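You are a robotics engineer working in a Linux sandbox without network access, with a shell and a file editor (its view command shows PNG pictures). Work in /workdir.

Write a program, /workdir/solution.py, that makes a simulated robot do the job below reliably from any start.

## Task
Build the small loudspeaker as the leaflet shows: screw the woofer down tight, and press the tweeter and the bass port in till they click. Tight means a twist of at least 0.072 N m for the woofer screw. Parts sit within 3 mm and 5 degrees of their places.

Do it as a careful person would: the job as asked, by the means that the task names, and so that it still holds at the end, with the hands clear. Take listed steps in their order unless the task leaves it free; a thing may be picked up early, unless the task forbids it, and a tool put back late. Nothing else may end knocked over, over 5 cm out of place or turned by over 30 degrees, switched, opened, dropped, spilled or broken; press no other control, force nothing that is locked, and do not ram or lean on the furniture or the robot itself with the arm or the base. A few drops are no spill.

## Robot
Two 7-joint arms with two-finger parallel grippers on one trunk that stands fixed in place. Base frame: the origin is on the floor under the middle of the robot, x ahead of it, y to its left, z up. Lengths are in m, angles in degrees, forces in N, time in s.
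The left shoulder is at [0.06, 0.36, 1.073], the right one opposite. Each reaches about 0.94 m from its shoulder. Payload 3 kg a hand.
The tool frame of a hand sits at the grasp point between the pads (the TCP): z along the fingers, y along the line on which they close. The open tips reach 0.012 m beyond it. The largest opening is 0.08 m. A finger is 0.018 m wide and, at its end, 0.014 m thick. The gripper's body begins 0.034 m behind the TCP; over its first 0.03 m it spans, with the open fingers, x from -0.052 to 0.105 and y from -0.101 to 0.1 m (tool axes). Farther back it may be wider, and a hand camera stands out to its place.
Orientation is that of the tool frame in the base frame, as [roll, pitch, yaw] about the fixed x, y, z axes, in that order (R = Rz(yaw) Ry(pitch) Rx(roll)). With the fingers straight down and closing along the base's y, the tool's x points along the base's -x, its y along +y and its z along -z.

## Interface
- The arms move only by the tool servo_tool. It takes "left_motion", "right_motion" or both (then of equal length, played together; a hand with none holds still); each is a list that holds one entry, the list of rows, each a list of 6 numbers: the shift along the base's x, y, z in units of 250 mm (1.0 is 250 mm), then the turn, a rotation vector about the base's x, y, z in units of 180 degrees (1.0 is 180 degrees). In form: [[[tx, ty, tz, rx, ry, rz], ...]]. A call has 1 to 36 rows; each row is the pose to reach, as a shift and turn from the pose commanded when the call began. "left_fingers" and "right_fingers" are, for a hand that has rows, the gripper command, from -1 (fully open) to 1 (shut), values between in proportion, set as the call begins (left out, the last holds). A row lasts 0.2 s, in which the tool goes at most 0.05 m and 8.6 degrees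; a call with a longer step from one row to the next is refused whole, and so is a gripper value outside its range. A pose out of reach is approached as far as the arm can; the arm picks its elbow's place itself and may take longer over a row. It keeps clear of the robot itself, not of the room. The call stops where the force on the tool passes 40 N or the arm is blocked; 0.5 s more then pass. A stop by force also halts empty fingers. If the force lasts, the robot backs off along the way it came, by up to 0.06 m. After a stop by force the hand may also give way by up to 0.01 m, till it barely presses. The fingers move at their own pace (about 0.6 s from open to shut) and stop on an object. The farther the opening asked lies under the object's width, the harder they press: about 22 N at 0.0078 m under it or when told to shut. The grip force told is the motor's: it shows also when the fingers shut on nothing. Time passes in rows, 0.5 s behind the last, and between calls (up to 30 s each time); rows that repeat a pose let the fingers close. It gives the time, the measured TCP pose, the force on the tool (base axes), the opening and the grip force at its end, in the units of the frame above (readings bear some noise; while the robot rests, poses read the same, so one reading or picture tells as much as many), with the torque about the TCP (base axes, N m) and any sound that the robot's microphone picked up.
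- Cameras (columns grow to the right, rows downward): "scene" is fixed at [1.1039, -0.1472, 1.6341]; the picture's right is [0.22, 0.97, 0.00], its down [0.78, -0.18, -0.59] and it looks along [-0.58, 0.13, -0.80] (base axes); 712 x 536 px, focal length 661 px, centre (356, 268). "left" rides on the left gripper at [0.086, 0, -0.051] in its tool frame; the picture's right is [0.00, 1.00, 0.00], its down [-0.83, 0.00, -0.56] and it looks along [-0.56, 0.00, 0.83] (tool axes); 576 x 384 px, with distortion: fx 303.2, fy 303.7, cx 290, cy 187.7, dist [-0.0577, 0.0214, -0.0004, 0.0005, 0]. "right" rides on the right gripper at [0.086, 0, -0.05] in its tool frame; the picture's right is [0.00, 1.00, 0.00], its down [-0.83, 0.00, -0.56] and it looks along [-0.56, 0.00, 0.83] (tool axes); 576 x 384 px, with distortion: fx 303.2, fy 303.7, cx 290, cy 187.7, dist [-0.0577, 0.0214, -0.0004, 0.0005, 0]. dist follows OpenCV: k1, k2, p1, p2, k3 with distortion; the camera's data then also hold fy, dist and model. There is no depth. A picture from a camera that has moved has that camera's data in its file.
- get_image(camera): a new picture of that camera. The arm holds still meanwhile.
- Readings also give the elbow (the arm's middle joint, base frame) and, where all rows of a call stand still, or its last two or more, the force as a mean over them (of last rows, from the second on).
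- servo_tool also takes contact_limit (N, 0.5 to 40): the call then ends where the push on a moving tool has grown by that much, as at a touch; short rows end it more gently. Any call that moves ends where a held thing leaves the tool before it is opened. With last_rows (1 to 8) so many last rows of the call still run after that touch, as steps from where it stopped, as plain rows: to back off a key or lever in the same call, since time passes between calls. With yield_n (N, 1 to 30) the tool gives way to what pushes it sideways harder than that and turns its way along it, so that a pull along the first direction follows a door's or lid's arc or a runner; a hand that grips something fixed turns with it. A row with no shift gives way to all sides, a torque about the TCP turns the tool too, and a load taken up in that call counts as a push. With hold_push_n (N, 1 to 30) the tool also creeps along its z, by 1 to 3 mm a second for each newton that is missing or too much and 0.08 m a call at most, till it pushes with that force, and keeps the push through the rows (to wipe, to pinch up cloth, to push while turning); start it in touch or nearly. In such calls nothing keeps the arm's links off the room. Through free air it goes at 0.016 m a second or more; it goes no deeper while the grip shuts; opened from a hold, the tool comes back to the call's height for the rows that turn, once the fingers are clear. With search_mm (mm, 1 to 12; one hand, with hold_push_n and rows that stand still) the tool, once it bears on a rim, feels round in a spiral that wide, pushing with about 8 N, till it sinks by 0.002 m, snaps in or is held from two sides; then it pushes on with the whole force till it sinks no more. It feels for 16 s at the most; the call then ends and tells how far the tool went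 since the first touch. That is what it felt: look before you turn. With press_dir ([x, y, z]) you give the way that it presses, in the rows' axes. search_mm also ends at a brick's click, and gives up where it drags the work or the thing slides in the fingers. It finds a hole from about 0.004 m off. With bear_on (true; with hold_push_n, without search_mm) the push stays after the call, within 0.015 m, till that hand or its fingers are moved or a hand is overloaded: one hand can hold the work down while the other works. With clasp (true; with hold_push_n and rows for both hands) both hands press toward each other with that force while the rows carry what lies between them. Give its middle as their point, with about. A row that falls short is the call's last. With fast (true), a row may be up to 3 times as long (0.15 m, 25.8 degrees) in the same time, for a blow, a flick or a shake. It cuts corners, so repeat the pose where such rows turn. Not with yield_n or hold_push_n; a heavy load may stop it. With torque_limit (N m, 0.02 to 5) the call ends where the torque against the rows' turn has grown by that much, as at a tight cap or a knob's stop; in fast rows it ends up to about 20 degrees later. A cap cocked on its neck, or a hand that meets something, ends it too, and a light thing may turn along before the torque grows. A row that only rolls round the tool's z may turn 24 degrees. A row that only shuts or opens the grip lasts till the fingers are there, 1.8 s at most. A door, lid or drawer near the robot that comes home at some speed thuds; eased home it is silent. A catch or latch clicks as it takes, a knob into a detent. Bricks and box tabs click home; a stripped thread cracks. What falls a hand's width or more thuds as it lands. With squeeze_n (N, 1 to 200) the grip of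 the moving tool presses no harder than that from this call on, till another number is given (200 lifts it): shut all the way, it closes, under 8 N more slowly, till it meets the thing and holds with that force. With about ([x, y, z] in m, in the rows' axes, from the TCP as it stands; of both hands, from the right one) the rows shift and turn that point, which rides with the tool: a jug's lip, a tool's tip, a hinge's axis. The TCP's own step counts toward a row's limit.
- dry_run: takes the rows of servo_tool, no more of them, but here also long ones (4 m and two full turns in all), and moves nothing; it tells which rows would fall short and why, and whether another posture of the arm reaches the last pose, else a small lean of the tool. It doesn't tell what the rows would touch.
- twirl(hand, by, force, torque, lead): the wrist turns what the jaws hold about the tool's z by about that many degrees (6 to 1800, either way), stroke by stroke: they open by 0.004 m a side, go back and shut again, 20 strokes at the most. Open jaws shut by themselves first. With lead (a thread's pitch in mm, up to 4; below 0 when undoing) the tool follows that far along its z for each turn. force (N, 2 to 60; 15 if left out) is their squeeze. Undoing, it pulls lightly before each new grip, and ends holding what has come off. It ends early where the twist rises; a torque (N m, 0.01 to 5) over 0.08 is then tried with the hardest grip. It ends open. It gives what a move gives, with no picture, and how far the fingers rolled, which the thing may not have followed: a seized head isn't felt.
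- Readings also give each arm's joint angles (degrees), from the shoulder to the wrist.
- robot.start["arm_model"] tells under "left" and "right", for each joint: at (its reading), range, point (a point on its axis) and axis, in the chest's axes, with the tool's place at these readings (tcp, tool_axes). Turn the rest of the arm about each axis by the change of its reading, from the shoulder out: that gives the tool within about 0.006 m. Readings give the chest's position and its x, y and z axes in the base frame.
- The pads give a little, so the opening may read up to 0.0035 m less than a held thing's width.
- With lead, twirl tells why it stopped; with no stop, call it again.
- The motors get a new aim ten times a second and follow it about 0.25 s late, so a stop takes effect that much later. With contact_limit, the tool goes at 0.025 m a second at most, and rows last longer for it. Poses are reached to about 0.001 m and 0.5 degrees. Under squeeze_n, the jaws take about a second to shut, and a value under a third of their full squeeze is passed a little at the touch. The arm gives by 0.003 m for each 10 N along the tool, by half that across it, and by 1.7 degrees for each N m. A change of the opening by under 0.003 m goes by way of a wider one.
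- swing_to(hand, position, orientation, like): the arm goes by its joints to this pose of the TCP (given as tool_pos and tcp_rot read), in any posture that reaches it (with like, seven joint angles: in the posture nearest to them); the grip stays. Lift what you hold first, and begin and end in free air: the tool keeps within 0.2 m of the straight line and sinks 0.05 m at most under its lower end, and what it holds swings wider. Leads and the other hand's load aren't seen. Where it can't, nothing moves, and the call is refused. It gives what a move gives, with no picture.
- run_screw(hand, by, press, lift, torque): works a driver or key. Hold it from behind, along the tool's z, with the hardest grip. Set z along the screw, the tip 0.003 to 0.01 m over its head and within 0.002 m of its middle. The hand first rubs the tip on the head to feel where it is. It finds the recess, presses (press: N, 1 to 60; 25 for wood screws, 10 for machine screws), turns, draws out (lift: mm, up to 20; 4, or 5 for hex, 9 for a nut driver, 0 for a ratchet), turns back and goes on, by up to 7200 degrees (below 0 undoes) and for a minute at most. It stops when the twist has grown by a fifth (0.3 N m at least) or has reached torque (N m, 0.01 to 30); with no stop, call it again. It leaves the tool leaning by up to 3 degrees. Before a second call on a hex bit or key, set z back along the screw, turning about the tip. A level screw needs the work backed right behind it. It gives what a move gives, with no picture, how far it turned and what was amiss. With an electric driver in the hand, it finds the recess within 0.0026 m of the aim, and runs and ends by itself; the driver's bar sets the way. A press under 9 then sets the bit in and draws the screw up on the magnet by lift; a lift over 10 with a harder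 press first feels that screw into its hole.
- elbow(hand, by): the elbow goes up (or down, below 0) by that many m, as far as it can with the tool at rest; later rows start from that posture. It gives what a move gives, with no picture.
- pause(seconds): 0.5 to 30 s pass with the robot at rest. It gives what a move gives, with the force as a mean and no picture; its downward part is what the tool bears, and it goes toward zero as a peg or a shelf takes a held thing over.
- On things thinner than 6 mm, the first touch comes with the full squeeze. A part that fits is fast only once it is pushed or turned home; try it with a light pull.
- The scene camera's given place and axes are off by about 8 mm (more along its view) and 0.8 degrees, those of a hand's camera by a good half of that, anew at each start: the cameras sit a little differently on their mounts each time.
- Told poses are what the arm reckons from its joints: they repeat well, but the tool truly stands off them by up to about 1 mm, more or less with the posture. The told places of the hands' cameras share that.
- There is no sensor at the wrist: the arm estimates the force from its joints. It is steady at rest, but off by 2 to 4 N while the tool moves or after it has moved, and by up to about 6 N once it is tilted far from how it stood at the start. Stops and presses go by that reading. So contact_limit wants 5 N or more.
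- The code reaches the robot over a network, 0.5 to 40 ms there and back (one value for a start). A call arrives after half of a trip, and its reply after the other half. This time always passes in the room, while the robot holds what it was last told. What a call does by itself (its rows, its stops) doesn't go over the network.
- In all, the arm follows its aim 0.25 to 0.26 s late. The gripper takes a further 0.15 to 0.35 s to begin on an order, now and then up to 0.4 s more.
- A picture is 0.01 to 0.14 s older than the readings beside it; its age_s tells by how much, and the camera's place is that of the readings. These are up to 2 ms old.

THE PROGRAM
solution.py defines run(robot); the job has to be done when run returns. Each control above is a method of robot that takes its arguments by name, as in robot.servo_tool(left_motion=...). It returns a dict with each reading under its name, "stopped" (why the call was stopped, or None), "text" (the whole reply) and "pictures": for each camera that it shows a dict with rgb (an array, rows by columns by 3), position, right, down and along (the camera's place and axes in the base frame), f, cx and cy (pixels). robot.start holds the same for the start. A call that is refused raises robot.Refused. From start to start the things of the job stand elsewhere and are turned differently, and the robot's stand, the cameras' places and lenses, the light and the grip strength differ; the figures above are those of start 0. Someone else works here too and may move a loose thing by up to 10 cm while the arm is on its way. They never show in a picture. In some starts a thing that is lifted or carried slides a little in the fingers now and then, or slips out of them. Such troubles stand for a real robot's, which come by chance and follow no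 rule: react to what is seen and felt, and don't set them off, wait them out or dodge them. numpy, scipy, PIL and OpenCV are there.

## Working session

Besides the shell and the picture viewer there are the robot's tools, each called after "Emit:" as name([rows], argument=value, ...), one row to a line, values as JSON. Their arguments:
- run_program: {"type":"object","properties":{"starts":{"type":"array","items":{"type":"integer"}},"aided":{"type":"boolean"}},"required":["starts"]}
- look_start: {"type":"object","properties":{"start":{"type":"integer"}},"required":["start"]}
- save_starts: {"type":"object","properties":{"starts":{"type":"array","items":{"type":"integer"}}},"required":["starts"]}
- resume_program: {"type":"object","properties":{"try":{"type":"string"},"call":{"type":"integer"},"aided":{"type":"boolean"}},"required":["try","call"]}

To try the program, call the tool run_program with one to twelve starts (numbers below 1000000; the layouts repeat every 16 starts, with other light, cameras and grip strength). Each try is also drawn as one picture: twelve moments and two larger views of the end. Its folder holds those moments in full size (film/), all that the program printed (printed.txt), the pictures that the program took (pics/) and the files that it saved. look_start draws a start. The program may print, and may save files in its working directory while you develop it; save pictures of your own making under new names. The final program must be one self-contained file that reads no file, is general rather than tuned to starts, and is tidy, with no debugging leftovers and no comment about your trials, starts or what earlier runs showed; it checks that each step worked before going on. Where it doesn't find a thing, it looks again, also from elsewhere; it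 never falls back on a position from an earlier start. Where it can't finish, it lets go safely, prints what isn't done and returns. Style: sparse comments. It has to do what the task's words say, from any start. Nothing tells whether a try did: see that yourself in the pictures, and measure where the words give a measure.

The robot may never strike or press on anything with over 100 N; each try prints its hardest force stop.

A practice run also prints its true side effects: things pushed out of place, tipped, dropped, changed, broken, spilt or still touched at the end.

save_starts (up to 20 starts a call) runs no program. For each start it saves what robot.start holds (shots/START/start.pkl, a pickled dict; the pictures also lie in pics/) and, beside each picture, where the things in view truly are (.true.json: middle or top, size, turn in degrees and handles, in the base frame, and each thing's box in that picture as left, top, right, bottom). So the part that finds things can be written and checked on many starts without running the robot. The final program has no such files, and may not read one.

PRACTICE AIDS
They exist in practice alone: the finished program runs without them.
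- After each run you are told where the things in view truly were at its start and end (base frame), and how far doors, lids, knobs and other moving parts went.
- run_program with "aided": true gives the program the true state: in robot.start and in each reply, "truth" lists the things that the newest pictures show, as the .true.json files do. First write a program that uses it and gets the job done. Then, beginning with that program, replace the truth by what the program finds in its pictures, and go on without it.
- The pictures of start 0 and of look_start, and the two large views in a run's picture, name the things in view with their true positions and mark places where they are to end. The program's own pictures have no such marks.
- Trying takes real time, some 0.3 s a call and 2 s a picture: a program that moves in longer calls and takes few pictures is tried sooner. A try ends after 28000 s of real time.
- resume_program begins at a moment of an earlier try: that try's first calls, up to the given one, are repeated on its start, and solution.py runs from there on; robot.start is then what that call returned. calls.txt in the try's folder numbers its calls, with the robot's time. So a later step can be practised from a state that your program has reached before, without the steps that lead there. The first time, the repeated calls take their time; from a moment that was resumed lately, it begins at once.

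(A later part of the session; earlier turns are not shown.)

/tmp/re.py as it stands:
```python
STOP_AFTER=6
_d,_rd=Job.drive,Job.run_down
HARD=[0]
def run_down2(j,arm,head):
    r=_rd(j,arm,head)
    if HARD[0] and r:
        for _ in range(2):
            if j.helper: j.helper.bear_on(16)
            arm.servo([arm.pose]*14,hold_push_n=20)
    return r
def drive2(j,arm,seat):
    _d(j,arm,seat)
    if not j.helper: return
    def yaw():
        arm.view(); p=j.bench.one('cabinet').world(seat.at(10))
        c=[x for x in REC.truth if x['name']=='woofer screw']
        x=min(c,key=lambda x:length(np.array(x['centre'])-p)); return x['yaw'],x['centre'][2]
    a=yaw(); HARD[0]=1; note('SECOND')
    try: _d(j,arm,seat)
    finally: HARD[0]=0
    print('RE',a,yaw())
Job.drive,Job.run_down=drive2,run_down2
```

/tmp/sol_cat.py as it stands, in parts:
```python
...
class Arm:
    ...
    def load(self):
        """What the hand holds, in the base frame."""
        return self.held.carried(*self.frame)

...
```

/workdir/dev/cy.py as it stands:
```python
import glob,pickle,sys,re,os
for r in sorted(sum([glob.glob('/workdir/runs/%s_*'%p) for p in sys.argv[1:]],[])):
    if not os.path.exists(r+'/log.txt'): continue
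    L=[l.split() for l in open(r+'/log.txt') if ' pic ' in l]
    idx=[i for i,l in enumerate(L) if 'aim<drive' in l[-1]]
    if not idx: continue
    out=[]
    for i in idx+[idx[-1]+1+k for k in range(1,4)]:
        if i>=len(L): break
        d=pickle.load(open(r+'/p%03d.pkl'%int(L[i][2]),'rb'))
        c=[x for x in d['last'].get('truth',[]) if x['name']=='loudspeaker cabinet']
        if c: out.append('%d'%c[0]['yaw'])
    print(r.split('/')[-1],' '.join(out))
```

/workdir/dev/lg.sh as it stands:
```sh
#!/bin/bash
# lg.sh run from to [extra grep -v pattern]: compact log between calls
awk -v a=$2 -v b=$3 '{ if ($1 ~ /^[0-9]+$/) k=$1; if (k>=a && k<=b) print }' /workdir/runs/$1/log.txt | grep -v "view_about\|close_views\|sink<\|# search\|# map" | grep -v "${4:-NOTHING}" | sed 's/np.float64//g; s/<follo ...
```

```bash
cd /workdir && f(){ grep -v "sink<\|move<" runs/079_start$1/log.txt | awk -v a=$2 -v b=$3 '$1+0>=a && $1+0<=b {p=1} $1+0>b {p=0} p' | sed 's/<drive2<drive_screws//; s/ q\[[^]]*\]//; s/<drive//; s/stopped in row/row/; s/(left hand): the force on the tool passed its limit at 40 N[^]]*/KICK/; s/w0.04[0-9]* //' | grep -v "# place\|# locate\|# held"| cut -c1-220; }; f 216 195 325; echo; f 215 415 446
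```

```text
197 t325.6 l feel<run_down<run_down2 [0.5037, -0.058, 1.0336] [180.0, 0.2, -171.1] F[1.2, 1.4, -2.9] ['touch'] T[0.02, -0.09, 0.08] other F[-1.8, -1.3, -2.0]
198 t327.1 l feel<run_down<run_down2 [0.5038, -0.0577, 1.0335] [-179.9, 0.1, -171.1] F[-0.8, 1.6, -2.5] ['touch'] T[-0.02, -0.33, 0.14] other F[-1.8, -0.9, -2.6]
199 t329.2 r bear_on<run_down<run_down2 [0.5477, -0.1122, 0.8427] [179.9, -65.5, 99.1] F[-1.4, -0.8, 14.7]  T[0.64, 0.22, -0.03] other F[-0.6, 1.7, -3.4]
200 t335.7 l run_down<run_down2 [0.5029, -0.0577, 1.0331] [-179.8, 0.3, -171.1] F[-1.3, 1.6, 2.9]  T[-0.07, -0.69, 0.0] other F[-0.1, -2.1, 18.2]
201 t340.7 l run_down<run_down2 [0.5024, -0.0576, 1.0317] [-179.7, 0.4, -171.1] F[-1.5, 0.9, -0.7] ['touch'] T[-0.07, 0.02, -0.1] other F[-0.2, -0.4, 16.8]
202 t347.3 l run_down<run_down2 [0.5025, -0.0578, 1.0313] [-179.7, 0.3, -171.1] F[-1.7, 1.1, 2.2]  T[-0.01, -0.35, -0.08] other F[-1.1, -1.6, 14.6]
203 t351.0 l run_down<run_down2 [0.5023, -0.0577, 1.0302] [-179.7, 0.4, -171.1] F[-0.8, 0.8, -2.7] ['touch'] T[-0.2, -0.27, 0.09] other F[-2.4, -1.6, 14.8]
204 t357.5 l run_down<run_down2 [0.5024, -0.058, 1.0297] [-179.8, 0.4, -171.1] F[-0.2, 1.1, 2.7]  T[-0.11, -0.12, 0.16] other F[-2.6, -1.3, 14.7]
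205 t361.5 l run_down<run_down2 [0.5021, -0.0578, 1.0289] [-179.7, 0.5, -171.1] F[-1.6, -1.2, -2.6] ['touch'] T[-0.01, -0.39, 0.04] other F[-2.4, -2.0, 16.5]
206 t368.5 l run_down<run_down2 [0.5019, -0.0581, 1.0293] [-179.6, 0.5, -170.6] F[-1.7, 0.8, -2.2] ['touch'] T[0.02, -0.01, 0.01] other F[-1.3, -1.1, 16.8]
   # run_down True sunk 8.3
207 t369.4 l rise [0.5022, -0.0578, 1.0569] [-179.7, 0.4, -170.6] F[-0.7, -0.1, -4.9]  T[-0.04, -0.03, -0.18] other F[-1.0, -0.8, 16.0]
208 pic 47 left yaw
   # SECOND
210 pic 48 left aim
215 t376.1 l feel<run_down<run_down2 [0.505, -0.0591, 1.0289] [-180.0, -0.4, -171.4] F[-1.3, 0.8, -2.7]  T[0.24, -0.26, 0.13] other F[-1.2, -1.3, 16.0]
216 t382.6 l run_down<run_down2 [0.5041, -0.0594, 1.028] [-179.9, -0.2, -171.1] F[-2.6, 1.3, 5.7]  T[0.67, -0.05, 0.36] other F[-2.2, -1.6, 16.9]
217 t383.3 l run_down<run_down2 [0.5036, -0.0594, 1.0281] [-179.9, -0.1, -171.0] F[-1.3, 1.1, -1.2] ['touch'] T[-0.01, -0.17, -0.13] other F[-2.2, -2.3, 17.4]
218 t389.8 l run_down<run_down2 [0.504, -0.0593, 1.0281] [-179.9, -0.2, -170.2] F[-1.5, 0.6, 2.8]  T[0.11, -0.03, 0.52] other F[-2.8, -1.9, 15.7]
219 t391.5 l run_down<run_down2 [0.5045, -0.0594, 1.028] [-179.7, -0.1, -170.0] F[-4.4, 1.2, 2.2] ['touch'] T[-0.2, 0.18, 0.64] other F[-2.9, -3.3, 21.1]
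220 t394.8 l run_down2 [0.5058, -0.0606, 1.0276] [-179.8, 0.2, -170.8] F[-2.7, -0.3, 12.0] ['heard: click'] T[0.25, -0.23, 0.03] other F[-2.5, 2.7, 11.3]
221 t398.1 l run_down2 [0.506, -0.0607, 1.0276] [-179.8, 0.3, -170.8] F[-2.9, 2.6, 17.0]  T[0.03, -0.29, 0.09] other F[-2.0, -1.1, 16.4]
   # run_down True sunk 9.0
222 t399.1 l rise [0.5049, -0.0595, 1.0426] [-179.8, -0.2, -170.9] F[-2.1, -0.2, -5.5]  T[-0.09, -0.32, 0.1] other F[-1.7, -2.5, 18.3]
223 pic 49 left yaw
226 pic 50 left aim
231 t407.5 l feel<run_down<run_down2 [0.5555, 0.0111, 1.0335] [-179.7, 0.5, -171.4] F[-0.5, 0.1, -3.2] ['touch'] T[0.03, -0.22, 0.07] other F[-2.2, -1.2, 15.5]
232 t409.1 l feel<run_down<run_down2 [0.5556, 0.0114, 1.0333] [-179.6, 0.5, -171.4] F[-2.3, 0.3, -3.6] ['touch'] T[0.03, -0.29, 0.02] other F[-1.9, -1.2, 15.0]
233 t415.6 l run_down<run_down2 [0.556, 0.011, 1.0328] [-179.7, 0.4, -171.3] F[-1.8, 3.1, 3.1]  T[0.24, -0.22, 0.01] other F[-2.2, -0.3, 16.4]
234 t422.1 l run_down<run_down2 [0.556, 0.011, 1.0301] [-179.7, 0.5, -171.3] F[-1.6, 0.1, 5.3]  T[0.45, -0.15, -0.14] other F[-1.6, -0.5, 14.7]
235 t427.2 l run_down<run_down2 [0.5555, 0.0111, 1.0286] [-179.6, 0.5, -171.3] F[-0.3, 0.9, -3.2] ['touch'] T[-0.08, -0.25, 0.0] other F[-1.8, -0.3, 14.0]
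236 t433.7 l run_down<run_down2 [0.5561, 0.0109, 1.0276] [-179.7, 0.3, -171.0] F[-1.8, 1.5, 2.9]  T[0.06, 0.08, 0.06] other F[-1.7, -1.8, 16.2]
237 t434.8 l run_down<run_down2 [0.5555, 0.011, 1.0278] [-179.6, 0.5, -170.9] F[-0.8, 0.5, -3.1] ['touch'] T[-0.12, -0.31, 0.01] other F[-1.9, -1.5, 16.2]
238 t440.9 l run_down<run_down2 [0.556, 0.0111, 1.0284] [-179.6, 0.7, -170.7] F[-1.2, 1.1, -1.1] ['touch'] T[-0.1, -0.04, 0.06] other F[-2.4, -0.3, 16.9]
   # run_down True sunk 8.2
239 t441.8 l rise [0.5561, 0.0111, 1.0559] [-179.6, 0.6, -170.7] F[-2.2, 1.4, -5.0]  T[-0.12, -0.18, -0.1] other F[-2.1, 4.6, 9.6]
240 pic 51 left yaw
   # SECOND
242 pic 52 left aim
247 t448.3 l feel<run_down<run_down2 [0.5545, 0.0114, 1.029] [-179.6, 0.8, -171.2] F[-2.9, 0.9, -4.3]  T[-0.12, -0.41, 0.14] other F[-2.2, -1.0, 15.5]
248 t454.8 l run_down<run_down2 [0.5545, 0.0111, 1.0272] [-179.5, 0.8, -171.2] F[-0.7, 0.9, 1.8]  T[-0.12, -0.38, -0.07] other F[-2.8, -3.1, 21.6]
249 t457.0 l run_down<run_down2 [0.5543, 0.0111, 1.0274] [-179.5, 0.8, -171.2] F[-0.9, -1.7, -3.2] ['touch'] T[0.03, -0.44, 0.16] other F[-1.8, -1.0, 18.2]
250 t463.5 l run_down<run_down2 [0.5546, 0.0111, 1.0273] [-179.6, 0.7, -170.8] F[-3.3, 1.3, 2.0]  T[-0.2, -0.36, 0.32] other F[-1.9, -1.2, 16.8]
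251 t464.8 l run_down<run_down2 [0.555, 0.0109, 1.0275] [-179.6, 0.6, -171.2] F[0.8, -0.7, -5.4] ['touch'] T[-0.08, -0.38, 0.07] other F[-2.1, -1.1, 17.8]
252 t466.0 l run_down2 [0.5564, 0.0105, 1.0268] [-179.7, 0.4, -170.5] F[-0.4, 0.3, -1.5] ['row 4 KICK] T[-0.04, -0.13, 0.08] other F[-1.4, -1.5, -1.7]
253 t468.2 r bear_on<run_down2 [0.5496, -0.1118, 0.8427] [179.9, -66.0, 99.2] F[-2.0, -0.5, 15.4]  T[0.59, 0.15, -0.21] other F[-0.6, 1.6, -4.1]
254 t469.4 l run_down2 [0.5577, 0.0098, 1.0268] [-179.9, 0.2, -169.7] F[-2.2, 0.0, -3.9] ['row 4 KICK] T[0.05, -0.15, -0.02] other F[-0.9, -0.5, -2.2]
   # run_down True sunk 9.4
255 t470.3 l rise [0.558, 0.0099, 1.0549] [-179.8, 0.3, -169.7] F[0.1, 1.8, -4.7]  T[-0.23, -0.01, -0.03] other F[-0.4, -0.6, -2.5]
256 pic 53 left yaw
258 pic 54 left aim
263 t477.4 l feel<run_down<run_down2 [0.4922, 0.0007, 1.0327] [-179.4, 1.4, -170.4] F[-3.5, 0.4, -4.0] ['touch'] T[0.04, -0.41, -0.07] other F[-0.3, -0.4, -1.8]
264 t478.8 l feel<run_down<run_down2 [0.4921, 0.0005, 1.0327] [-179.5, 1.4, -170.4] F[-2.6, 1.3, -4.1] ['touch'] T[0.13, -0.53, 0.04] other F[0.0, -1.2, -2.4]
265 t480.9 r bear_on<run_down<run_down2 [0.5505, -0.1115, 0.8428] [179.9, -66.3, 99.2] F[-0.3, -0.9, 14.7]  T[0.5, 0.1, -0.05] other F[-0.7, 3.0, -4.5]
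266 t487.5 l run_down<run_down2 [0.4924, 0.0005, 1.0323] [-179.5, 1.3, -170.3] F[0.4, 3.1, 1.2]  T[0.11, -0.37, -0.04] other F[-0.6, -1.0, 14.9]
267 t494.0 l run_down<run_down2 [0.4925, 0.0011, 1.0298] [-179.4, 1.2, -170.4] F[0.0, 2.1, 2.2]  T[-0.07, -0.5, 0.04] other F[-0.7, -1.1, 15.0]
268 t500.6 l run_down<run_down2 [0.4919, 0.0007, 1.0269] [-179.5, 1.2, -170.2] F[-0.3, 2.0, 3.6]  T[0.09, -0.4, 0.21] other F[-0.9, -1.4, 15.1]
269 t501.2 l run_down<run_down2 [0.4916, 0.0005, 1.0279] [-179.5, 1.2, -169.7] F[-0.6, 2.1, -0.1] ['row 1 KICK] T[-0.01, -0.25, 0.19] other F[-1.0, -0.4, -0.3]
270 t503.3 r bear_on<run_down<run_down2 [0.5507, -0.1111, 0.8427] [180.0, -66.8, 99.3] F[-3.9, -0.8, 15.8]  T[0.37, 0.15, -0.09] other F[-1.0, 2.7, -3.2]
271 t509.9 l run_down<run_down2 [0.4919, 0.001, 1.0277] [-179.5, 1.2, -169.0] F[-1.4, -1.5, 1.0]  T[-0.57, -0.59, 0.0] other F[-2.9, -0.5, 14.1]
272 t511.1 l run_down<run_down2 [0.4927, 0.0009, 1.0274] [-179.4, 1.2, -168.9] F[-0.6, 1.4, -1.8] ['row 4 KICK] T[-0.12, 0.06, 0.02] other F[-2.3, -1.5, -1.0]
   # run_down True sunk 8.6
273 t512.0 l rise [0.4923, 0.0013, 1.0548] [-179.4, 1.2, -169.0] F[-0.9, 0.6, -4.9]  T[0.03, -0.22, 0.05] other F[-2.3, -1.5, -1.7]
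274 pic 55 left yaw
   # SECOND
276 pic 56 left aim
281 t518.7 l feel<run_down<run_down2 [0.4916, 0.002, 1.0277] [-179.0, 1.3, -170.3] F[-0.4, 0.9, -2.5]  T[0.17, -0.15, 0.12] other F[-1.8, -1.3, -1.5]
282 t520.8 r bear_on<run_down<run_down2 [0.5527, -0.1108, 0.8428] [-180.0, -67.2, 99.3] F[-1.7, -1.2, 14.9]  T[0.45, 0.09, -0.04] other F[-0.4, 0.9, -4.0]
283 t527.4 l run_down<run_down2 [0.4918, 0.0022, 1.0262] [-179.1, 1.3, -170.4] F[-0.4, 2.3, 1.9]  T[-0.05, -0.42, 0.18] other F[-1.3, -1.3, 15.0]
284 t529.8 l run_down<run_down2 [0.491, 0.0021, 1.027] [-179.2, 1.2, -170.5] F[-2.2, -0.2, -3.9] ['touch'] T[-0.02, -0.25, 0.04] other F[-2.1, -0.5, 15.2]
285 t536.3 l run_down<run_down2 [0.4916, 0.002, 1.026] [-179.2, 1.1, -170.1] F[-0.9, 0.8, 2.4]  T[-0.08, 0.05, 0.4] other F[-2.3, -0.5, 15.2]
286 t537.6 l run_down<run_down2 [0.4912, 0.0023, 1.0268] [-179.1, 1.4, -170.2] F[0.3, 1.2, -2.9] ['touch'] T[-0.11, -0.08, 0.01] other F[-2.3, -0.8, 15.4]
287 t539.1 l run_down2 [0.4939, 0.0006, 1.0256] [-179.5, 1.4, -170.0] F[-1.6, 1.7, -0.7] ['row 6 KICK] T[-0.03, -0.3, 0.15] other F[-1.1, -0.8, -0.1]
288 t541.3 r bear_on<run_down2 [0.5547, -0.11, 0.8425] [-179.9, -67.6, 99.3] F[-1.3, -0.7, 15.0]  T[0.22, 0.02, -0.2] other F[-1.8, 1.4, -3.0]
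289 t544.0 l run_down2 [0.4951, -0.0009, 1.0256] [-179.4, 1.9, -170.1] F[-1.6, 4.5, 0.8] ['row 12 KICK] T[0.07, -0.22, 0.12] other F[-1.1, -1.6, -1.8]
   # run_down True sunk 9.9
290 t545.0 l rise [0.4948, -0.0002, 1.0527] [-179.3, 1.9, -170.0] F[-1.3, 0.3, -4.3]  T[-0.15, -0.18, 0.04] other F[-1.4, -1.3, -1.6]
291 pic 57 left yaw
293 pic 58 left aim
298 t552.1 l feel<run_down<run_down2 [0.5656, -0.0505, 1.0308] [-178.9, 1.9, -170.8] F[-1.5, 1.9, -3.3] ['touch'] T[-0.21, -0.35, 0.11] other F[-0.2, -1.2, -1.9]
299 t554.0 l feel<run_down<run_down2 [0.5657, -0.0504, 1.0303] [-178.8, 1.8, -170.8] F[-1.0, -0.5, -7.2] ['touch'] T[0.05, -0.04, 0.04] other F[-0.5, -1.3, -1.4]
300 t555.3 l feel<run_down<run_down2 [0.5657, -0.0508, 1.0295] [-179.0, 1.9, -170.8] F[-0.3, 1.1, 1.5]  T[0.19, -0.06, -0.02] other F[-0.8, -1.3, -1.5]
301 t557.4 r bear_on<run_down<run_down2 [0.5562, -0.1098, 0.8423] [-179.9, -68.1, 99.4] F[-1.8, -0.7, 16.6]  T[0.45, 0.16, -0.13] other F[0.0, -0.2, 1.8]
302 t564.0 l run_down<run_down2 [0.5649, -0.0502, 1.0269] [-178.8, 2.1, -170.8] F[0.3, 1.1, 6.0]  T[0.08, -0.17, 0.02] other F[-1.8, -1.0, 16.6]
303 t570.5 l run_down<run_down2 [0.5653, -0.0503, 1.025] [-179.0, 1.9, -170.0] F[-1.6, 1.5, -4.2] ['touch'] T[-0.18, -0.34, 0.69] other F[-1.8, -1.0, 15.9]
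304 t577.0 l run_down<run_down2 [0.5644, -0.0504, 1.0246] [-179.0, 2.2, -170.7] F[-4.6, 2.1, 0.0] ['heard: click'] T[-0.12, -0.23, 0.19] other F[-2.0, 0.3, 16.4]
305 t579.5 l run_down<run_down2 [0.5645, -0.05, 1.0246] [-178.9, 2.1, -170.2] F[-1.8, 1.2, -3.1] ['touch'] T[-0.54, -0.34, -0.06] other F[-1.7, 0.6, 15.8]
   # run_down True sunk 9.2
306 t580.5 l rise [0.5645, -0.0499, 1.0524] [-179.0, 2.0, -170.3] F[-3.1, 0.3, -3.5]  T[0.0, -0.27, -0.08] other F[-2.0, 0.2, 16.5]
307 pic 59 left yaw
   # SECOND
309 pic 60 left aim
314 t587.3 l feel<run_down<run_down2 [0.5651, -0.0507, 1.026] [-179.3, 1.9, -170.9] F[0.9, 0.7, -3.4]  T[-0.28, -0.15, 0.1] other F[-2.0, -0.1, 16.0]
315 t593.8 l run_down<run_down2 [0.5653, -0.0513, 1.0248] [-179.5, 1.8, -170.9] F[0.3, 1.2, 2.7]  T[-0.12, -0.04, 0.35] other F[-1.5, -0.3, 16.4]
316 t595.1 l run_down<run_down2 [0.5651, -0.0511, 1.0256] [-179.4, 1.8, -170.9] F[-0.3, 0.3, -2.3] ['touch'] T[0.03, 0.13, 0.08] other F[-1.3, -0.6, 16.7]
317 t601.6 l run_down<run_down2 [0.5654, -0.0514, 1.0244] [-179.5, 1.7, -170.4] F[-2.8, 1.0, 3.1]  T[-0.13, -0.2, 0.24] other F[-1.0, -0.4, 16.4]
318 t604.5 l run_down<run_down2 [0.5651, -0.0511, 1.0244] [-179.4, 1.8, -170.4] F[-0.2, 1.2, -2.8] ['touch'] T[-0.23, -0.27, 0.09] other F[-1.1, -0.8, 16.5]
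319 t611.0 l run_down<run_down2 [0.5655, -0.0515, 1.0249] [-179.6, 1.7, -170.9] F[-2.2, 3.8, 7.3]  T[-0.13, -0.65, -0.07] other F[-1.3, -0.6, 15.4]
320 t612.7 l run_down<run_down2 [0.5655, -0.0512, 1.0244] [-179.5, 1.7, -171.0] F[-2.6, 1.0, -3.3] ['touch'] T[0.05, -0.34, -0.09] other F[-1.3, -0.8, 15.7]
321 t616.0 l run_down2 [0.568, -0.0526, 1.0216] [-179.3, 2.4, -170.6] F[-0.7, 1.3, 14.6]  T[0.2, -0.45, 0.31] other F[-1.3, -0.9, 15.6]
322 t616.7 l run_down2 [0.5688, -0.0523, 1.0219] [-179.4, 2.0, -170.1] F[-3.4, 0.3, -3.4] ['row 1 KICK] T[-0.02, -0.16, 0.06] other F[-1.9, -0.7, -0.9]
   # run_down True sunk 11.5
323 t617.6 l rise [0.5686, -0.0522, 1.0502] [-179.3, 2.3, -170.2] F[-1.0, 1.8, -3.8]  T[-0.07, -0.09, -0.06] other F[-2.0, -0.8, -1.2]
324 pic 61 left yaw
325 t619.4 r rise_screws [0.5565, -0.1096, 0.8646] [-180.0, -68.1, 99.4] F[-1.2, -0.8, -3.4] 

417 t758.0 l feel<run_down<run_down2 [0.5827, 0.0072, 1.0257] [-179.9, 0.7, -169.4] F[-0.4, -0.9, -1.4] ['touch'] T[0.02, -0.02, 0.19] other F[-0.8, 1.0, 2.2]
418 t759.6 l feel<run_down<run_down2 [0.5827, 0.0072, 1.0255] [-179.9, 0.7, -169.4] F[-0.6, -0.9, -2.5] ['touch'] T[0.17, -0.07, 0.21] other F[-0.6, 0.6, 2.1]
419 t761.8 r bear_on<run_down<run_down2 [0.561, -0.0494, 0.8428] [179.9, -67.7, 90.7] F[-1.2, 1.2, 17.0]  T[-0.14, 0.11, -0.28] other F[0.8, -0.8, -3.6]
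420 t768.3 l run_down<run_down2 [0.582, 0.007, 1.025] [-179.9, 0.9, -169.4] F[0.3, -0.6, 3.7]  T[0.2, -0.14, 0.15] other F[-1.1, 1.2, 16.7]
421 t774.8 l run_down<run_down2 [0.5819, 0.0072, 1.0231] [-179.8, 0.9, -169.4] F[0.3, 0.2, 3.0]  T[0.14, -0.17, 0.22] other F[-1.1, 1.0, 16.7]
422 t781.3 l run_down<run_down2 [0.5818, 0.0072, 1.0198] [-179.8, 0.9, -169.0] F[1.4, -0.3, 3.8]  T[0.09, -0.17, 0.39] other F[-1.6, 0.9, 16.7]
423 t783.2 l run_down<run_down2 [0.5818, 0.0071, 1.0209] [-179.8, 0.9, -169.2] F[-0.1, -0.2, -0.4] ['touch'] T[-0.02, -0.12, 0.11] other F[-2.0, 0.3, 15.0]
424 t790.1 l run_down<run_down2 [0.5821, 0.0075, 1.021] [-179.8, 0.8, -168.4] F[-1.3, 0.6, 3.7] ['row 30 KICK] T[0.0, 0.17, 0.02] other F[-1.9, -0.6, 1.8]
   # run_down True sunk 7.3
425 t791.0 l rise [0.5825, 0.0071, 1.0473] [-179.8, 0.8, -168.4] F[0.5, 1.1, -4.5]  T[-0.18, 0.15, 0.15] other F[-2.1, -0.3, 2.4]
426 pic 85 left yaw
   # SECOND
428 pic 86 left aim
433 t797.5 l feel<run_down<run_down2 [0.5823, 0.0061, 1.0201] [179.7, 0.8, -169.4] F[-2.0, -0.9, -1.9]  T[-0.17, -0.22, 0.13] other F[-2.7, 0.3, 2.9]
434 t799.6 r bear_on<run_down<run_down2 [0.5618, -0.0488, 0.8428] [179.9, -68.2, 90.7] F[-2.0, -0.1, 17.0]  T[-0.17, 0.33, -0.3] other F[0.1, 0.3, -1.5]
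435 t806.1 l run_down<run_down2 [0.5819, 0.0062, 1.0197] [179.8, 0.8, -169.0] F[0.9, 0.2, 5.3]  T[-0.14, -0.06, 0.17] other F[-1.7, -0.1, 16.7]
436 t809.5 l run_down<run_down2 [0.5819, 0.0062, 1.0206] [179.8, 0.8, -168.9] F[-0.6, 0.8, -1.8] ['touch'] T[-0.26, 0.05, -0.09] other F[-2.0, 0.2, 16.8]
437 t816.0 l run_down<run_down2 [0.5823, 0.006, 1.0197] [179.8, 0.7, -168.5] F[-1.3, 0.7, 3.5]  T[-0.23, 0.21, 0.07] other F[-0.9, 0.6, 14.5]
438 t819.4 l run_down<run_down2 [0.5824, 0.0063, 1.0198] [179.8, 0.7, -168.4] F[-0.1, -2.7, -2.5] ['touch'] T[0.25, 0.04, -0.22] other F[-0.8, 1.3, 17.2]
439 t825.9 l run_down<run_down2 [0.5825, 0.0062, 1.0197] [179.8, 0.6, -167.9] F[-1.1, -0.2, 4.3]  T[0.02, 0.15, 0.35] other F[-1.5, 0.5, 16.9]
440 t829.2 l run_down<run_down2 [0.582, 0.0062, 1.0207] [179.8, 0.8, -168.1] F[-1.8, -1.3, -3.2] ['touch'] T[-0.04, -0.27, 0.03] other F[-1.1, 0.9, 17.3]
441 t830.6 l run_down2 [0.584, 0.0053, 1.0203] [179.4, 0.2, -166.5] F[-0.2, -0.5, -1.1] ['row 5 KICK] T[0.03, 0.15, 0.49] other F[-1.6, 1.1, 2.7]
442 t832.7 r bear_on<run_down2 [0.5633, -0.0481, 0.8427] [-179.0, -68.5, 89.7] F[-1.3, 0.8, 15.6] ['heard: click'] T[-0.3, 0.6, -0.28] other F[0.3, -0.3, -1.5]
443 t836.0 l run_down2 [0.5844, 0.0048, 1.0198] [179.6, 0.2, -167.2] F[-3.1, -0.4, 17.5] ['heard: click'] T[0.09, 0.45, 0.07] other F[-0.8, 0.5, 14.8]
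   # run_down True sunk 8.5
444 t836.9 l rise [0.5834, 0.0061, 1.0362] [179.4, 0.5, -167.4] F[-1.8, 0.2, -2.5]  T[0.0, 0.02, 0.03] other F[-0.8, 0.7, 17.9]
445 pic 87 left yaw
446 t838.6 r rise_screws [0.5622, -0.0489, 0.8591] [179.9, -68.1, 90.7] F[-1.5, 0.2, 0.4] 
```

```bash
cd /workdir/dev && cat > tw3.py <<'E'
import glob,re,sys,os,pickle,numpy as np
rows=[]
for r in sorted(glob.glob('/workdir/runs/079*')):
    RE=[list(map(float,re.findall(r'\((-?[\d.]+),',l))) for l in open(r+'/printed.txt') if l.startswith('RE')]
    P=[];cabs=[];cur=None
    for l in open(r+'/log.txt'):
        m=re.match(r'\d+ t\S+ l (feel<)?run_down\S* \[(.*?)\] \[(.*?)\] \S+ F\[(.*?)\].* T\[(.*?)\]',l)
        if m:
            y=float(m[3].split(',')[2]); z=float(m[2].split(',')[2])
            if m[1]: y0=y; cur=[]
            else: cur.append('%s%.1f/%.1f'%('C' if 'click' in l else 'T' if 'touch' in l else 'K' if 'passed its' in l else '.',(y-y0+180)%360-180,float(m[5].split(',')[2])))
        if l.startswith('   # run_down'): P.append(' '.join(cur))
        m=re.match(r'\d+ pic (\d+) left yaw',l)
        if m: cabs.append([x['yaw'] for x in pickle.load(open(r+'/p%03d.pkl'%int(m[1]),'rb'))['last']['truth'] if x['name']=='loudspeaker cabinet'][0])
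    for i,(a,b) in enumerate(RE):
        dc=cabs[2*i]-cabs[2*i+1]
        rows.append(((a-b-dc)%360,dc,r[-3:],P[2*i],'C' in P[2*i+1],'K' in P[2*i+1]))
for x in sorted(rows): print(*x)
E
python tw3.py; python cy.py 079
```

```text
6.0 0.0 215 .0.0/0.1 .0.0/0.1 .0.5/0.1 T0.6/-0.1 .1.3/0.2 T0.9/0.1 False True
14.0 0.0 211 .0.0/-0.1 .0.0/-0.0 .0.0/-0.1 T0.4/-0.0 .0.9/0.2 T0.7/0.0 True True
15.0 0.0 218 .0.0/0.0 .0.0/0.1 K0.9/0.0 .1.5/0.5 T1.2/-0.1 False True
18.0 2.0 212 .-0.6/-0.0 .-0.5/-0.1 .-0.5/-0.1 T0.0/-0.1 .-0.2/-0.1 T-0.3/-0.2 False True
19.0 1.0 224 .0.0/-0.1 .0.0/-0.0 .0.1/0.0 T0.7/0.2 K0.4/0.1 False True
22.0 1.0 216 .0.1/-0.0 .0.0/0.0 .0.2/0.2 K0.7/0.2 .1.4/0.0 K1.5/0.0 False True
26.0 3.0 214 .0.0/0.1 .0.0/0.1 .0.6/0.6 T0.4/0.1 .0.8/0.2 T0.8/0.1 False True
27.0 0.0 218 .0.0/0.1 .0.0/0.0 .0.7/0.2 T0.3/-0.1 .0.8/0.3 T0.4/-0.1 .0.6/0.0 T0.5/-0.0 False True
27.0 2.0 222 .0.0/0.0 .0.0/0.2 T0.0/0.1 .0.0/0.2 T0.8/-0.1 .1.1/0.5 T1.5/0.1 .1.8/0.3 T2.2/0.1 False True
28.0 0.0 225 .0.0/0.2 .0.0/0.2 .0.2/0.4 T0.0/0.1 .0.1/0.2 T0.5/0.2 False True
29.0 0.0 214 .0.0/0.1 .0.0/0.1 .0.4/0.2 T0.7/0.2 K1.0/-0.1 False False
29.0 0.0 218 .0.0/-0.0 .0.0/0.1 .0.3/0.3 T0.0/-0.0 .0.3/0.1 T0.1/-0.1 False True
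29.0 2.0 225 .0.1/0.1 .0.0/0.1 .0.5/0.4 T0.1/0.2 .0.1/0.1 T0.0/0.1 False True
31.0 0.0 218 .0.0/0.1 .0.0/0.1 T-0.1/-0.0 .1.0/0.1 T0.9/-0.1 False True
32.0 -1.0 211 .0.0/0.1 .0.0/0.1 .0.7/0.6 K0.6/-0.1 K1.1/-0.1 False True
34.0 1.0 214 .0.0/0.0 .0.0/0.0 .0.0/0.1 T0.3/0.1 .0.6/0.3 T0.4/-0.1 False True
37.0 0.0 212 .0.0/0.0 .0.0/-0.2 K0.7/-0.1 T0.7/-0.1 False True
37.0 3.0 214 .0.0/0.1 .0.0/0.1 K0.7/-0.2 K1.4/0.0 False True
38.0 0.0 212 .0.0/-0.0 .0.0/-0.1 T0.5/-0.1 .0.7/0.1 T0.4/-0.1 .0.4/-0.1 T0.3/0.0 True True
40.0 1.0 220 .0.0/0.0 .0.0/0.0 .0.2/0.1 K0.6/-0.1 .0.6/-0.0 K0.7/-0.1 False True
41.0 0.0 211 .0.0/-0.1 .0.1/-0.1 T0.1/-0.1 .0.2/-0.1 T0.8/-0.1 False True
44.0 0.0 224 .0.1/-0.1 .0.1/-0.1 .0.4/0.1 T0.2/-0.1 .-0.1/-0.1 T0.0/-0.1 False True
45.0 -1.0 216 .0.1/0.0 .0.1/-0.1 T0.1/0.0 .0.4/0.1 T0.5/0.0 T0.7/0.1 False True
47.0 0.0 225 .0.0/0.3 .0.0/0.2 .0.0/0.2 T0.1/0.3 .0.1/0.3 T0.3/0.2 False True
57.0 0.0 216 .0.0/0.0 T0.8/0.7 C0.1/0.2 T0.6/-0.1 False True
59.0 6.0 224 .0.0/-0.1 .0.0/-0.1 T-0.2/-0.1 .0.0/0.2 T0.7/-0.2 True True
60.0 0.0 220 .0.0/-0.1 .0.1/-0.0 T0.2/-0.1 .0.3/0.1 T0.2/-0.2 False True
62.0 0.0 216 .0.0/0.0 T0.0/-0.1 .0.0/-0.1 T0.0/0.1 .0.0/0.2 T0.0/0.0 T0.5/0.0 True False
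62.0 3.0 222 .0.0/0.1 .0.0/0.2 T0.2/0.1 .1.1/0.5 K0.9/0.0 False True
63.0 0.0 220 .0.1/-0.1 .0.1/-0.1 .0.0/-0.1 .0.4/-0.1 T0.1/-0.2 .0.5/0.4 T0.1/-0.1 .0.4/0.1 T0.1/0.1 False True
70.0 0.0 212 .0.1/-0.0 .0.1/-0.1 .0.0/-0.1 T0.1/-0.2 .0.5/0.2 T0.6/-0.3 False True
73.0 1.0 215 .0.0/0.1 .0.0/0.1 T0.0/0.1 .0.1/0.1 T0.1/0.1 .0.1/0.0 T0.4/-0.0 False True
85.0 0.0 224 .0.0/-0.0 .0.0/-0.1 .0.0/0.0 K0.7/-0.1 .0.8/-0.1 T0.6/-0.0 False True
91.0 4.0 222 .0.0/-0.0 .0.0/0.1 .0.4/0.8 T1.4/0.5 C0.6/0.4 T0.5/0.1 False True
93.0 0.0 225 .0.0/0.2 .0.0/0.2 .0.5/0.7 K0.8/0.2 .1.1/0.7 T0.7/0.2 False True
94.0 0.0 220 .-0.4/0.1 .-0.4/-0.1 .-0.4/-0.0 T-0.4/-0.0 .-0.4/-0.2 T-0.4/-0.2 .-0.4/-0.3 T-0.4/-0.2 False True
100.0 4.0 215 .0.2/0.1 .0.1/0.2 .0.1/0.2 T0.2/0.2 .0.2/0.1 T0.4/0.1 False True
111.0 22.0 215 .0.0/0.1 .0.0/0.2 .0.4/0.4 T0.2/0.1 K1.0/0.0 True True
114.0 1.0 211 .0.1/-0.1 .0.1/-0.1 .0.1/0.0 T0.2/-0.1 .0.4/-0.1 T0.3/-0.2 False True
124.0 5.0 222 .0.0/0.0 T0.0/0.1 .0.6/0.2 T-0.1/0.1 False True
079_start211 3 3 3 3 4 4 3 3 3 3 3
079_start212 0 0 0 0 0 0 0 0 -2 -2 -2
079_start214 6 6 6 6 6 3 3 2 2 -1 -1 -1
079_start215 0 0 -1 -1 -1 -5 -5 -5 -5 -5 -27 -27 -27
079_start216 9 9 9 9 10 10 9 9 9 9 9
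079_start218 5 5 5 5 5 5 5 5 5 5 5 5
079_start220 0 0 0 1 1 1 1 1 0 0 0
079_start222 4 4 2 2 2 -1 -1 -5 -5 -5 -10 -10 -10
079_start224 0 -1 -2 -2 -2 -2 -8 -8 -8 -8 -8 -8
079_start225 -11 -11 -11 -11 -11 -11 -11 -11 -11 -13 -13 -13
```

```bash
cd /workdir && W=200 dev/lg.sh 079_start215 160 260 'survey|calibrate|swing_home|park' | sed 's/ q\[[^]]*\]//'; python dev/st1.py 079 | tail -30
```

```text
162 r feel [0.5243,0.0691,0.8558] [-173.0,-18.6,-50.0] w0.0079 ['touch']
163 r feel [0.5243,0.0691,0.8558] [-173.0,-18.6,-50.0] w0.0079 ['touch']
164 r rise [0.5232,0.0689,0.8697] [-172.9,-18.6,-50.0] w0.0079 
165 r move<aim [0.5232,0.0706,0.8699] [-172.4,-18.9,-50.1] w0.0079 
166 pic 38 right aim
   # locate 0.77 cabinet err [ 0.7  0.2 -0. ] yaw 0.1 tilt 0.0/0
   # held 0.29 screw err [-0.3 -0.4  0.2] yaw 89.2 tilt 0.2/6
167 r move<aim [0.5219,0.0703,0.87] [-172.4,-18.9,-50.1] w0.0079 
171 r feel [0.5229,0.0721,0.8557] [-172.4,-18.8,-50.1] w0.0079 ['touch']
172 r feel [0.5229,0.0721,0.8557] [-172.4,-18.9,-50.1] w0.0079 ['touch']
173 r rise [0.5233,0.0714,0.8693] [-172.8,-18.7,-50.0] w0.0079 
174 r move<aim [0.5221,0.0716,0.8701] [-172.2,-18.6,-50.1] w0.0079 
175 pic 39 right aim
   # locate 0.77 cabinet err [ 1.1  0.4 -0. ] yaw 0.1 tilt 0.0/0
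   # held 0.36 screw err [-0.2 -0.3  0.2] yaw 89.3 tilt 0.5/6
176 r move<aim [0.5223,0.0719,0.8703] [-172.6,-19.0,-50.1] w0.0079 
180 r feel [0.5209,0.0707,0.8507] [-172.6,-19.0,-50.0] w0.0079 
181 r feel [0.5213,0.0707,0.8469] [-172.6,-19.0,-50.1] w0.0079 
182 pic 40 right still_upright
   # held 0.27 screw err [-0.2 -0.3  0.2] yaw 89.1 tilt 0.3/6
183 r fingers<release<fit [0.5213,0.0707,0.847] [-172.6,-19.0,-50.1] w0.0188 
184 r rise<release<fit [0.5212,0.0703,0.8765] [-172.6,-19.0,-50.0] w0.0191 
185 pic 41 right fit
   # locate 0.79 cabinet err [ 1.   0.1 -0. ] yaw 0.2 tilt 0.0/0
   # in_seat 0.44 screw err [ 0.9 -0.2  0.7] yaw 69.2 tilt 0.2/0 off [ 0.  -0.2  0.7] 0.0
186 r fingers<take_back<fit [0.5212,0.0703,0.8765] [-172.6,-19.0,-50.1] w0.0 
   # SETBACK Trouble('the screw is not in its place') 
   # in_seat 0.52 screw err [ 0.5  0.8 -0.2] yaw 69.3 tilt 0.3/0 off [-0.   0.2 -0.2] 0.0
213 r move<reach<approach<grasp<take [0.5806,-0.0507,0.8626] [179.9,-32.6,142.1] w0.0191 
214 r move<reach<approach<grasp<take [0.5991,-0.088,0.7831] [-179.9,-39.9,100.2] w0.0191 
215 pic 53 right grasp<take
   # locate 0.63 screw err [ 0.6 -0.8  0. ] yaw 87.0 tilt 0.0/0
216 r feel<grasp<take [0.5976,-0.0885,0.7578] [-179.9,-39.8,100.2] w0.0191 
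217 r feel<grasp<take [0.5987,-0.0892,0.7518] [-179.9,-39.8,100.1] w0.0191 
218 r fingers<grasp<take [0.5988,-0.0892,0.7518] [-179.9,-39.8,100.1] w0.0083 
219 r fingers<grasp<take [0.5987,-0.0892,0.7518] [-179.9,-39.8,100.1] w0.0083 
   # place (0,(128.0),(0.005))
220 r move<aim<gauge_beside<fit [0.598,-0.0891,0.8723] [-179.8,-39.7,100.2] w0.0083 
221 r move<aim<gauge_beside<fit [0.5149,0.01,0.8651] [-179.9,-39.8,-131.8] w0.0083 
222 pic 54 right aim<gauge_beside<fit
   # locate 0.64 cabinet err [ 1.2  0.2 -0. ] yaw 0.1 tilt 0.0/0
   # held 0.24 screw err [ 0.9  0.3 -0.4] yaw 89.0 tilt 2.4/3
223 r move<aim<gauge_beside<fit [0.5139,0.0105,0.8669] [176.9,-40.0,-131.4] w0.0083 
225 r feel<gauge<gauge<gauge_beside<fit [0.516,0.0107,0.8518] [177.0,-40.0,-131.4] w0.0083 ['touch']
226 r feel<gauge<gauge<gauge_beside<fit [0.5156,0.0108,0.8518] [177.0,-40.0,-131.4] w0.0083 ['touch']
227 r rise<gauge<gauge<gauge_beside<fit [0.5154,0.0101,0.8677] [177.0,-40.0,-131.4] w0.0083 
   # gauge -0.7 True
228 r move<aim [0.5277,0.0103,0.8688] [176.5,-40.4,-131.7] w0.0083 
229 pic 55 right aim
   # locate 0.79 cabinet err [ 1.1  0.5 -0. ] yaw 0.2 tilt 0.0/0
   # held 0.24 screw err [0.9 0.1 0.2] yaw 88.8 tilt 0.6/2
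230 r move<aim [0.5281,0.0112,0.8682] [177.3,-39.8,-131.6] w0.0083 
234 r feel [0.5278,0.0104,0.8486] [177.2,-39.8,-131.6] w0.0083 
235 pic 56 right still_upright
   # held 0.26 screw err [ 1.1 -0.3 -0.4] yaw 89.4 tilt 0.3/1
236 r fingers<release<fit [0.5279,0.0104,0.8488] [177.2,-39.8,-131.6] w0.0191 
237 r rise<release<fit [0.5281,0.0102,0.8785] [177.2,-39.7,-131.6] w0.0191 
238 pic 57 right fit
   # locate 0.83 cabinet err [ 1.   0.3 -0. ] yaw 0.2 tilt 0.0/0
   # in_seat 0.69 screw err [ 1.1  0.1 -0.8] yaw -58.8 tilt 0.1/0 off [-0.  -0.1 -0.8] 0.0
239 r move<park<reach<approach<grasp<drag<make_room [0.4794,-0.3802,1.2] [179.6,-0.1,179.7] w0.0191 
240 l move<reach<approach<grasp<drag<make_room [0.5549,0.1276,0.8574] [179.8,0.2,-179.7] w0.03 
241 pic 58 left grasp<drag<make_room
   # locate 0.58 cabinet err [ 0.7  0.9 -0. ] yaw 0.2 tilt 0.0/0
242 l feel<grasp<drag<make_room [0.5559,0.129,0.8327] [179.9,0.3,-179.7] w0.03 
243 l feel<grasp<drag<make_room [0.5557,0.1288,0.8275] [179.9,0.3,-179.7] w0.03 
244 l fingers<grasp<drag<make_room [0.5555,0.1289,0.8276] [179.9,0.3,179.9] w0.0201 
245 l fingers<grasp<drag<make_room [0.5554,0.1289,0.8276] [179.9,0.3,179.9] w0.0201 
246 l move<drag<make_room [0.5264,0.1131,0.8276] [179.9,0.3,-179.3] w0.0201 
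247 l fingers<release<drag<make_room [0.5253,0.1132,0.8275] [179.9,0.3,-179.8] w0.031 
248 l rise<release<drag<make_room [0.5255,0.1132,0.8572] [179.9,0.3,-179.8] w0.031 
249 pic 59 left drag<make_room
   # locate 0.66 cabinet err [-0.3  0.7 -0. ] yaw -0.1 tilt 0.0/0
250 l move<reach<approach<grasp<take [0.5256,0.1128,0.8609] [179.9,0.3,-179.8] w0.031 
251 l move<reach<approach<grasp<take [0.5952,0.1712,0.7858] [179.9,-10.4,-170.1] w0.0191 
252 pic 60 left grasp<take
   # locate 0.57 screw err [-0.3  1.6  0. ] yaw 57.0 tilt 0.0/0
253 l feel<grasp<take [0.5957,0.1716,0.7619] [-180.0,-10.3,-170.0] w0.0191 
254 l feel<grasp<take [0.5945,0.1717,0.7559] [179.9,-10.3,-170.0] w0.0191 
255 l fingers<grasp<take [0.5945,0.1717,0.756] [179.9,-10.3,-170.0] w0.0083 
256 l fingers<grasp<take [0.5945,0.1717,0.756] [179.9,-10.3,-170.0] w0.0083 
   # place (0,(-135.99999999999997),(0.002))
257 l move<aim<gauge_beside<fit [0.5944,0.1724,0.8763] [179.9,-10.3,-170.0] w0.0083 
258 l move<aim<gauge_beside<fit [0.5716,0.0542,0.87] [-179.9,-10.3,54.7] w0.0079 
259 pic 61 left aim<gauge_beside<fit
   # locate 0.75 cabinet err [-0.3  0.9 -0. ] yaw -0.1 tilt 0.0/0
   # held 0.39 screw err [-0.4  0.3 -0.2] yaw 55.7 tilt 1.4/6
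260 l move<aim<gauge_beside<fit [0.5705,0.0543,0.87] [179.0,-9.9,54.9] w0.0079 
079_start211 152 screw tries 2 pitch -5 share 0.45 rel [ 1.4 -0.8] [ 0.4 -0.3] tilt 0.3 5
079_start211 216 screw tries 3 pitch 16 share 0.45 rel [-1.1  1. ] [-0.7  0.6] tilt 0.6 1
079_start212 159 screw tries 2 pitch -14 share 0.43 rel [1.2 0.4] [ 1.8 -0.1] tilt 0.3 1
079_start215 123 screw tries 7 pitch 18 share 0.34 rel [-0.1  1.7] [0.3 1.4] tilt 0.2 6
079_start215 268 screw tries 2 pitch 10 share 0.4 rel [0.4 0.1] [-0.2 -0. ] tilt 0.8 6
079_start220 87 screw tries 2 pitch -4 share 0.42 rel [ 0.9 -0.3] [ 0.1 -0.6] tilt 0.8 1
079_start220 128 screw tries 2 pitch -4 share 0.38 rel [ 1.3 -0.4] [ 1.6 -0.1] tilt 0.5 4
079_start222 219 screw tries 2 pitch -20 share 0.49 rel [ 1.4 -0.9] [ 0.9 -0.2] tilt 0.4 2
079_start225 104 screw tries 2 pitch 21 share 0.47 rel [1.3 0.5] [ 1.3 -0. ] tilt 0.4 6
```

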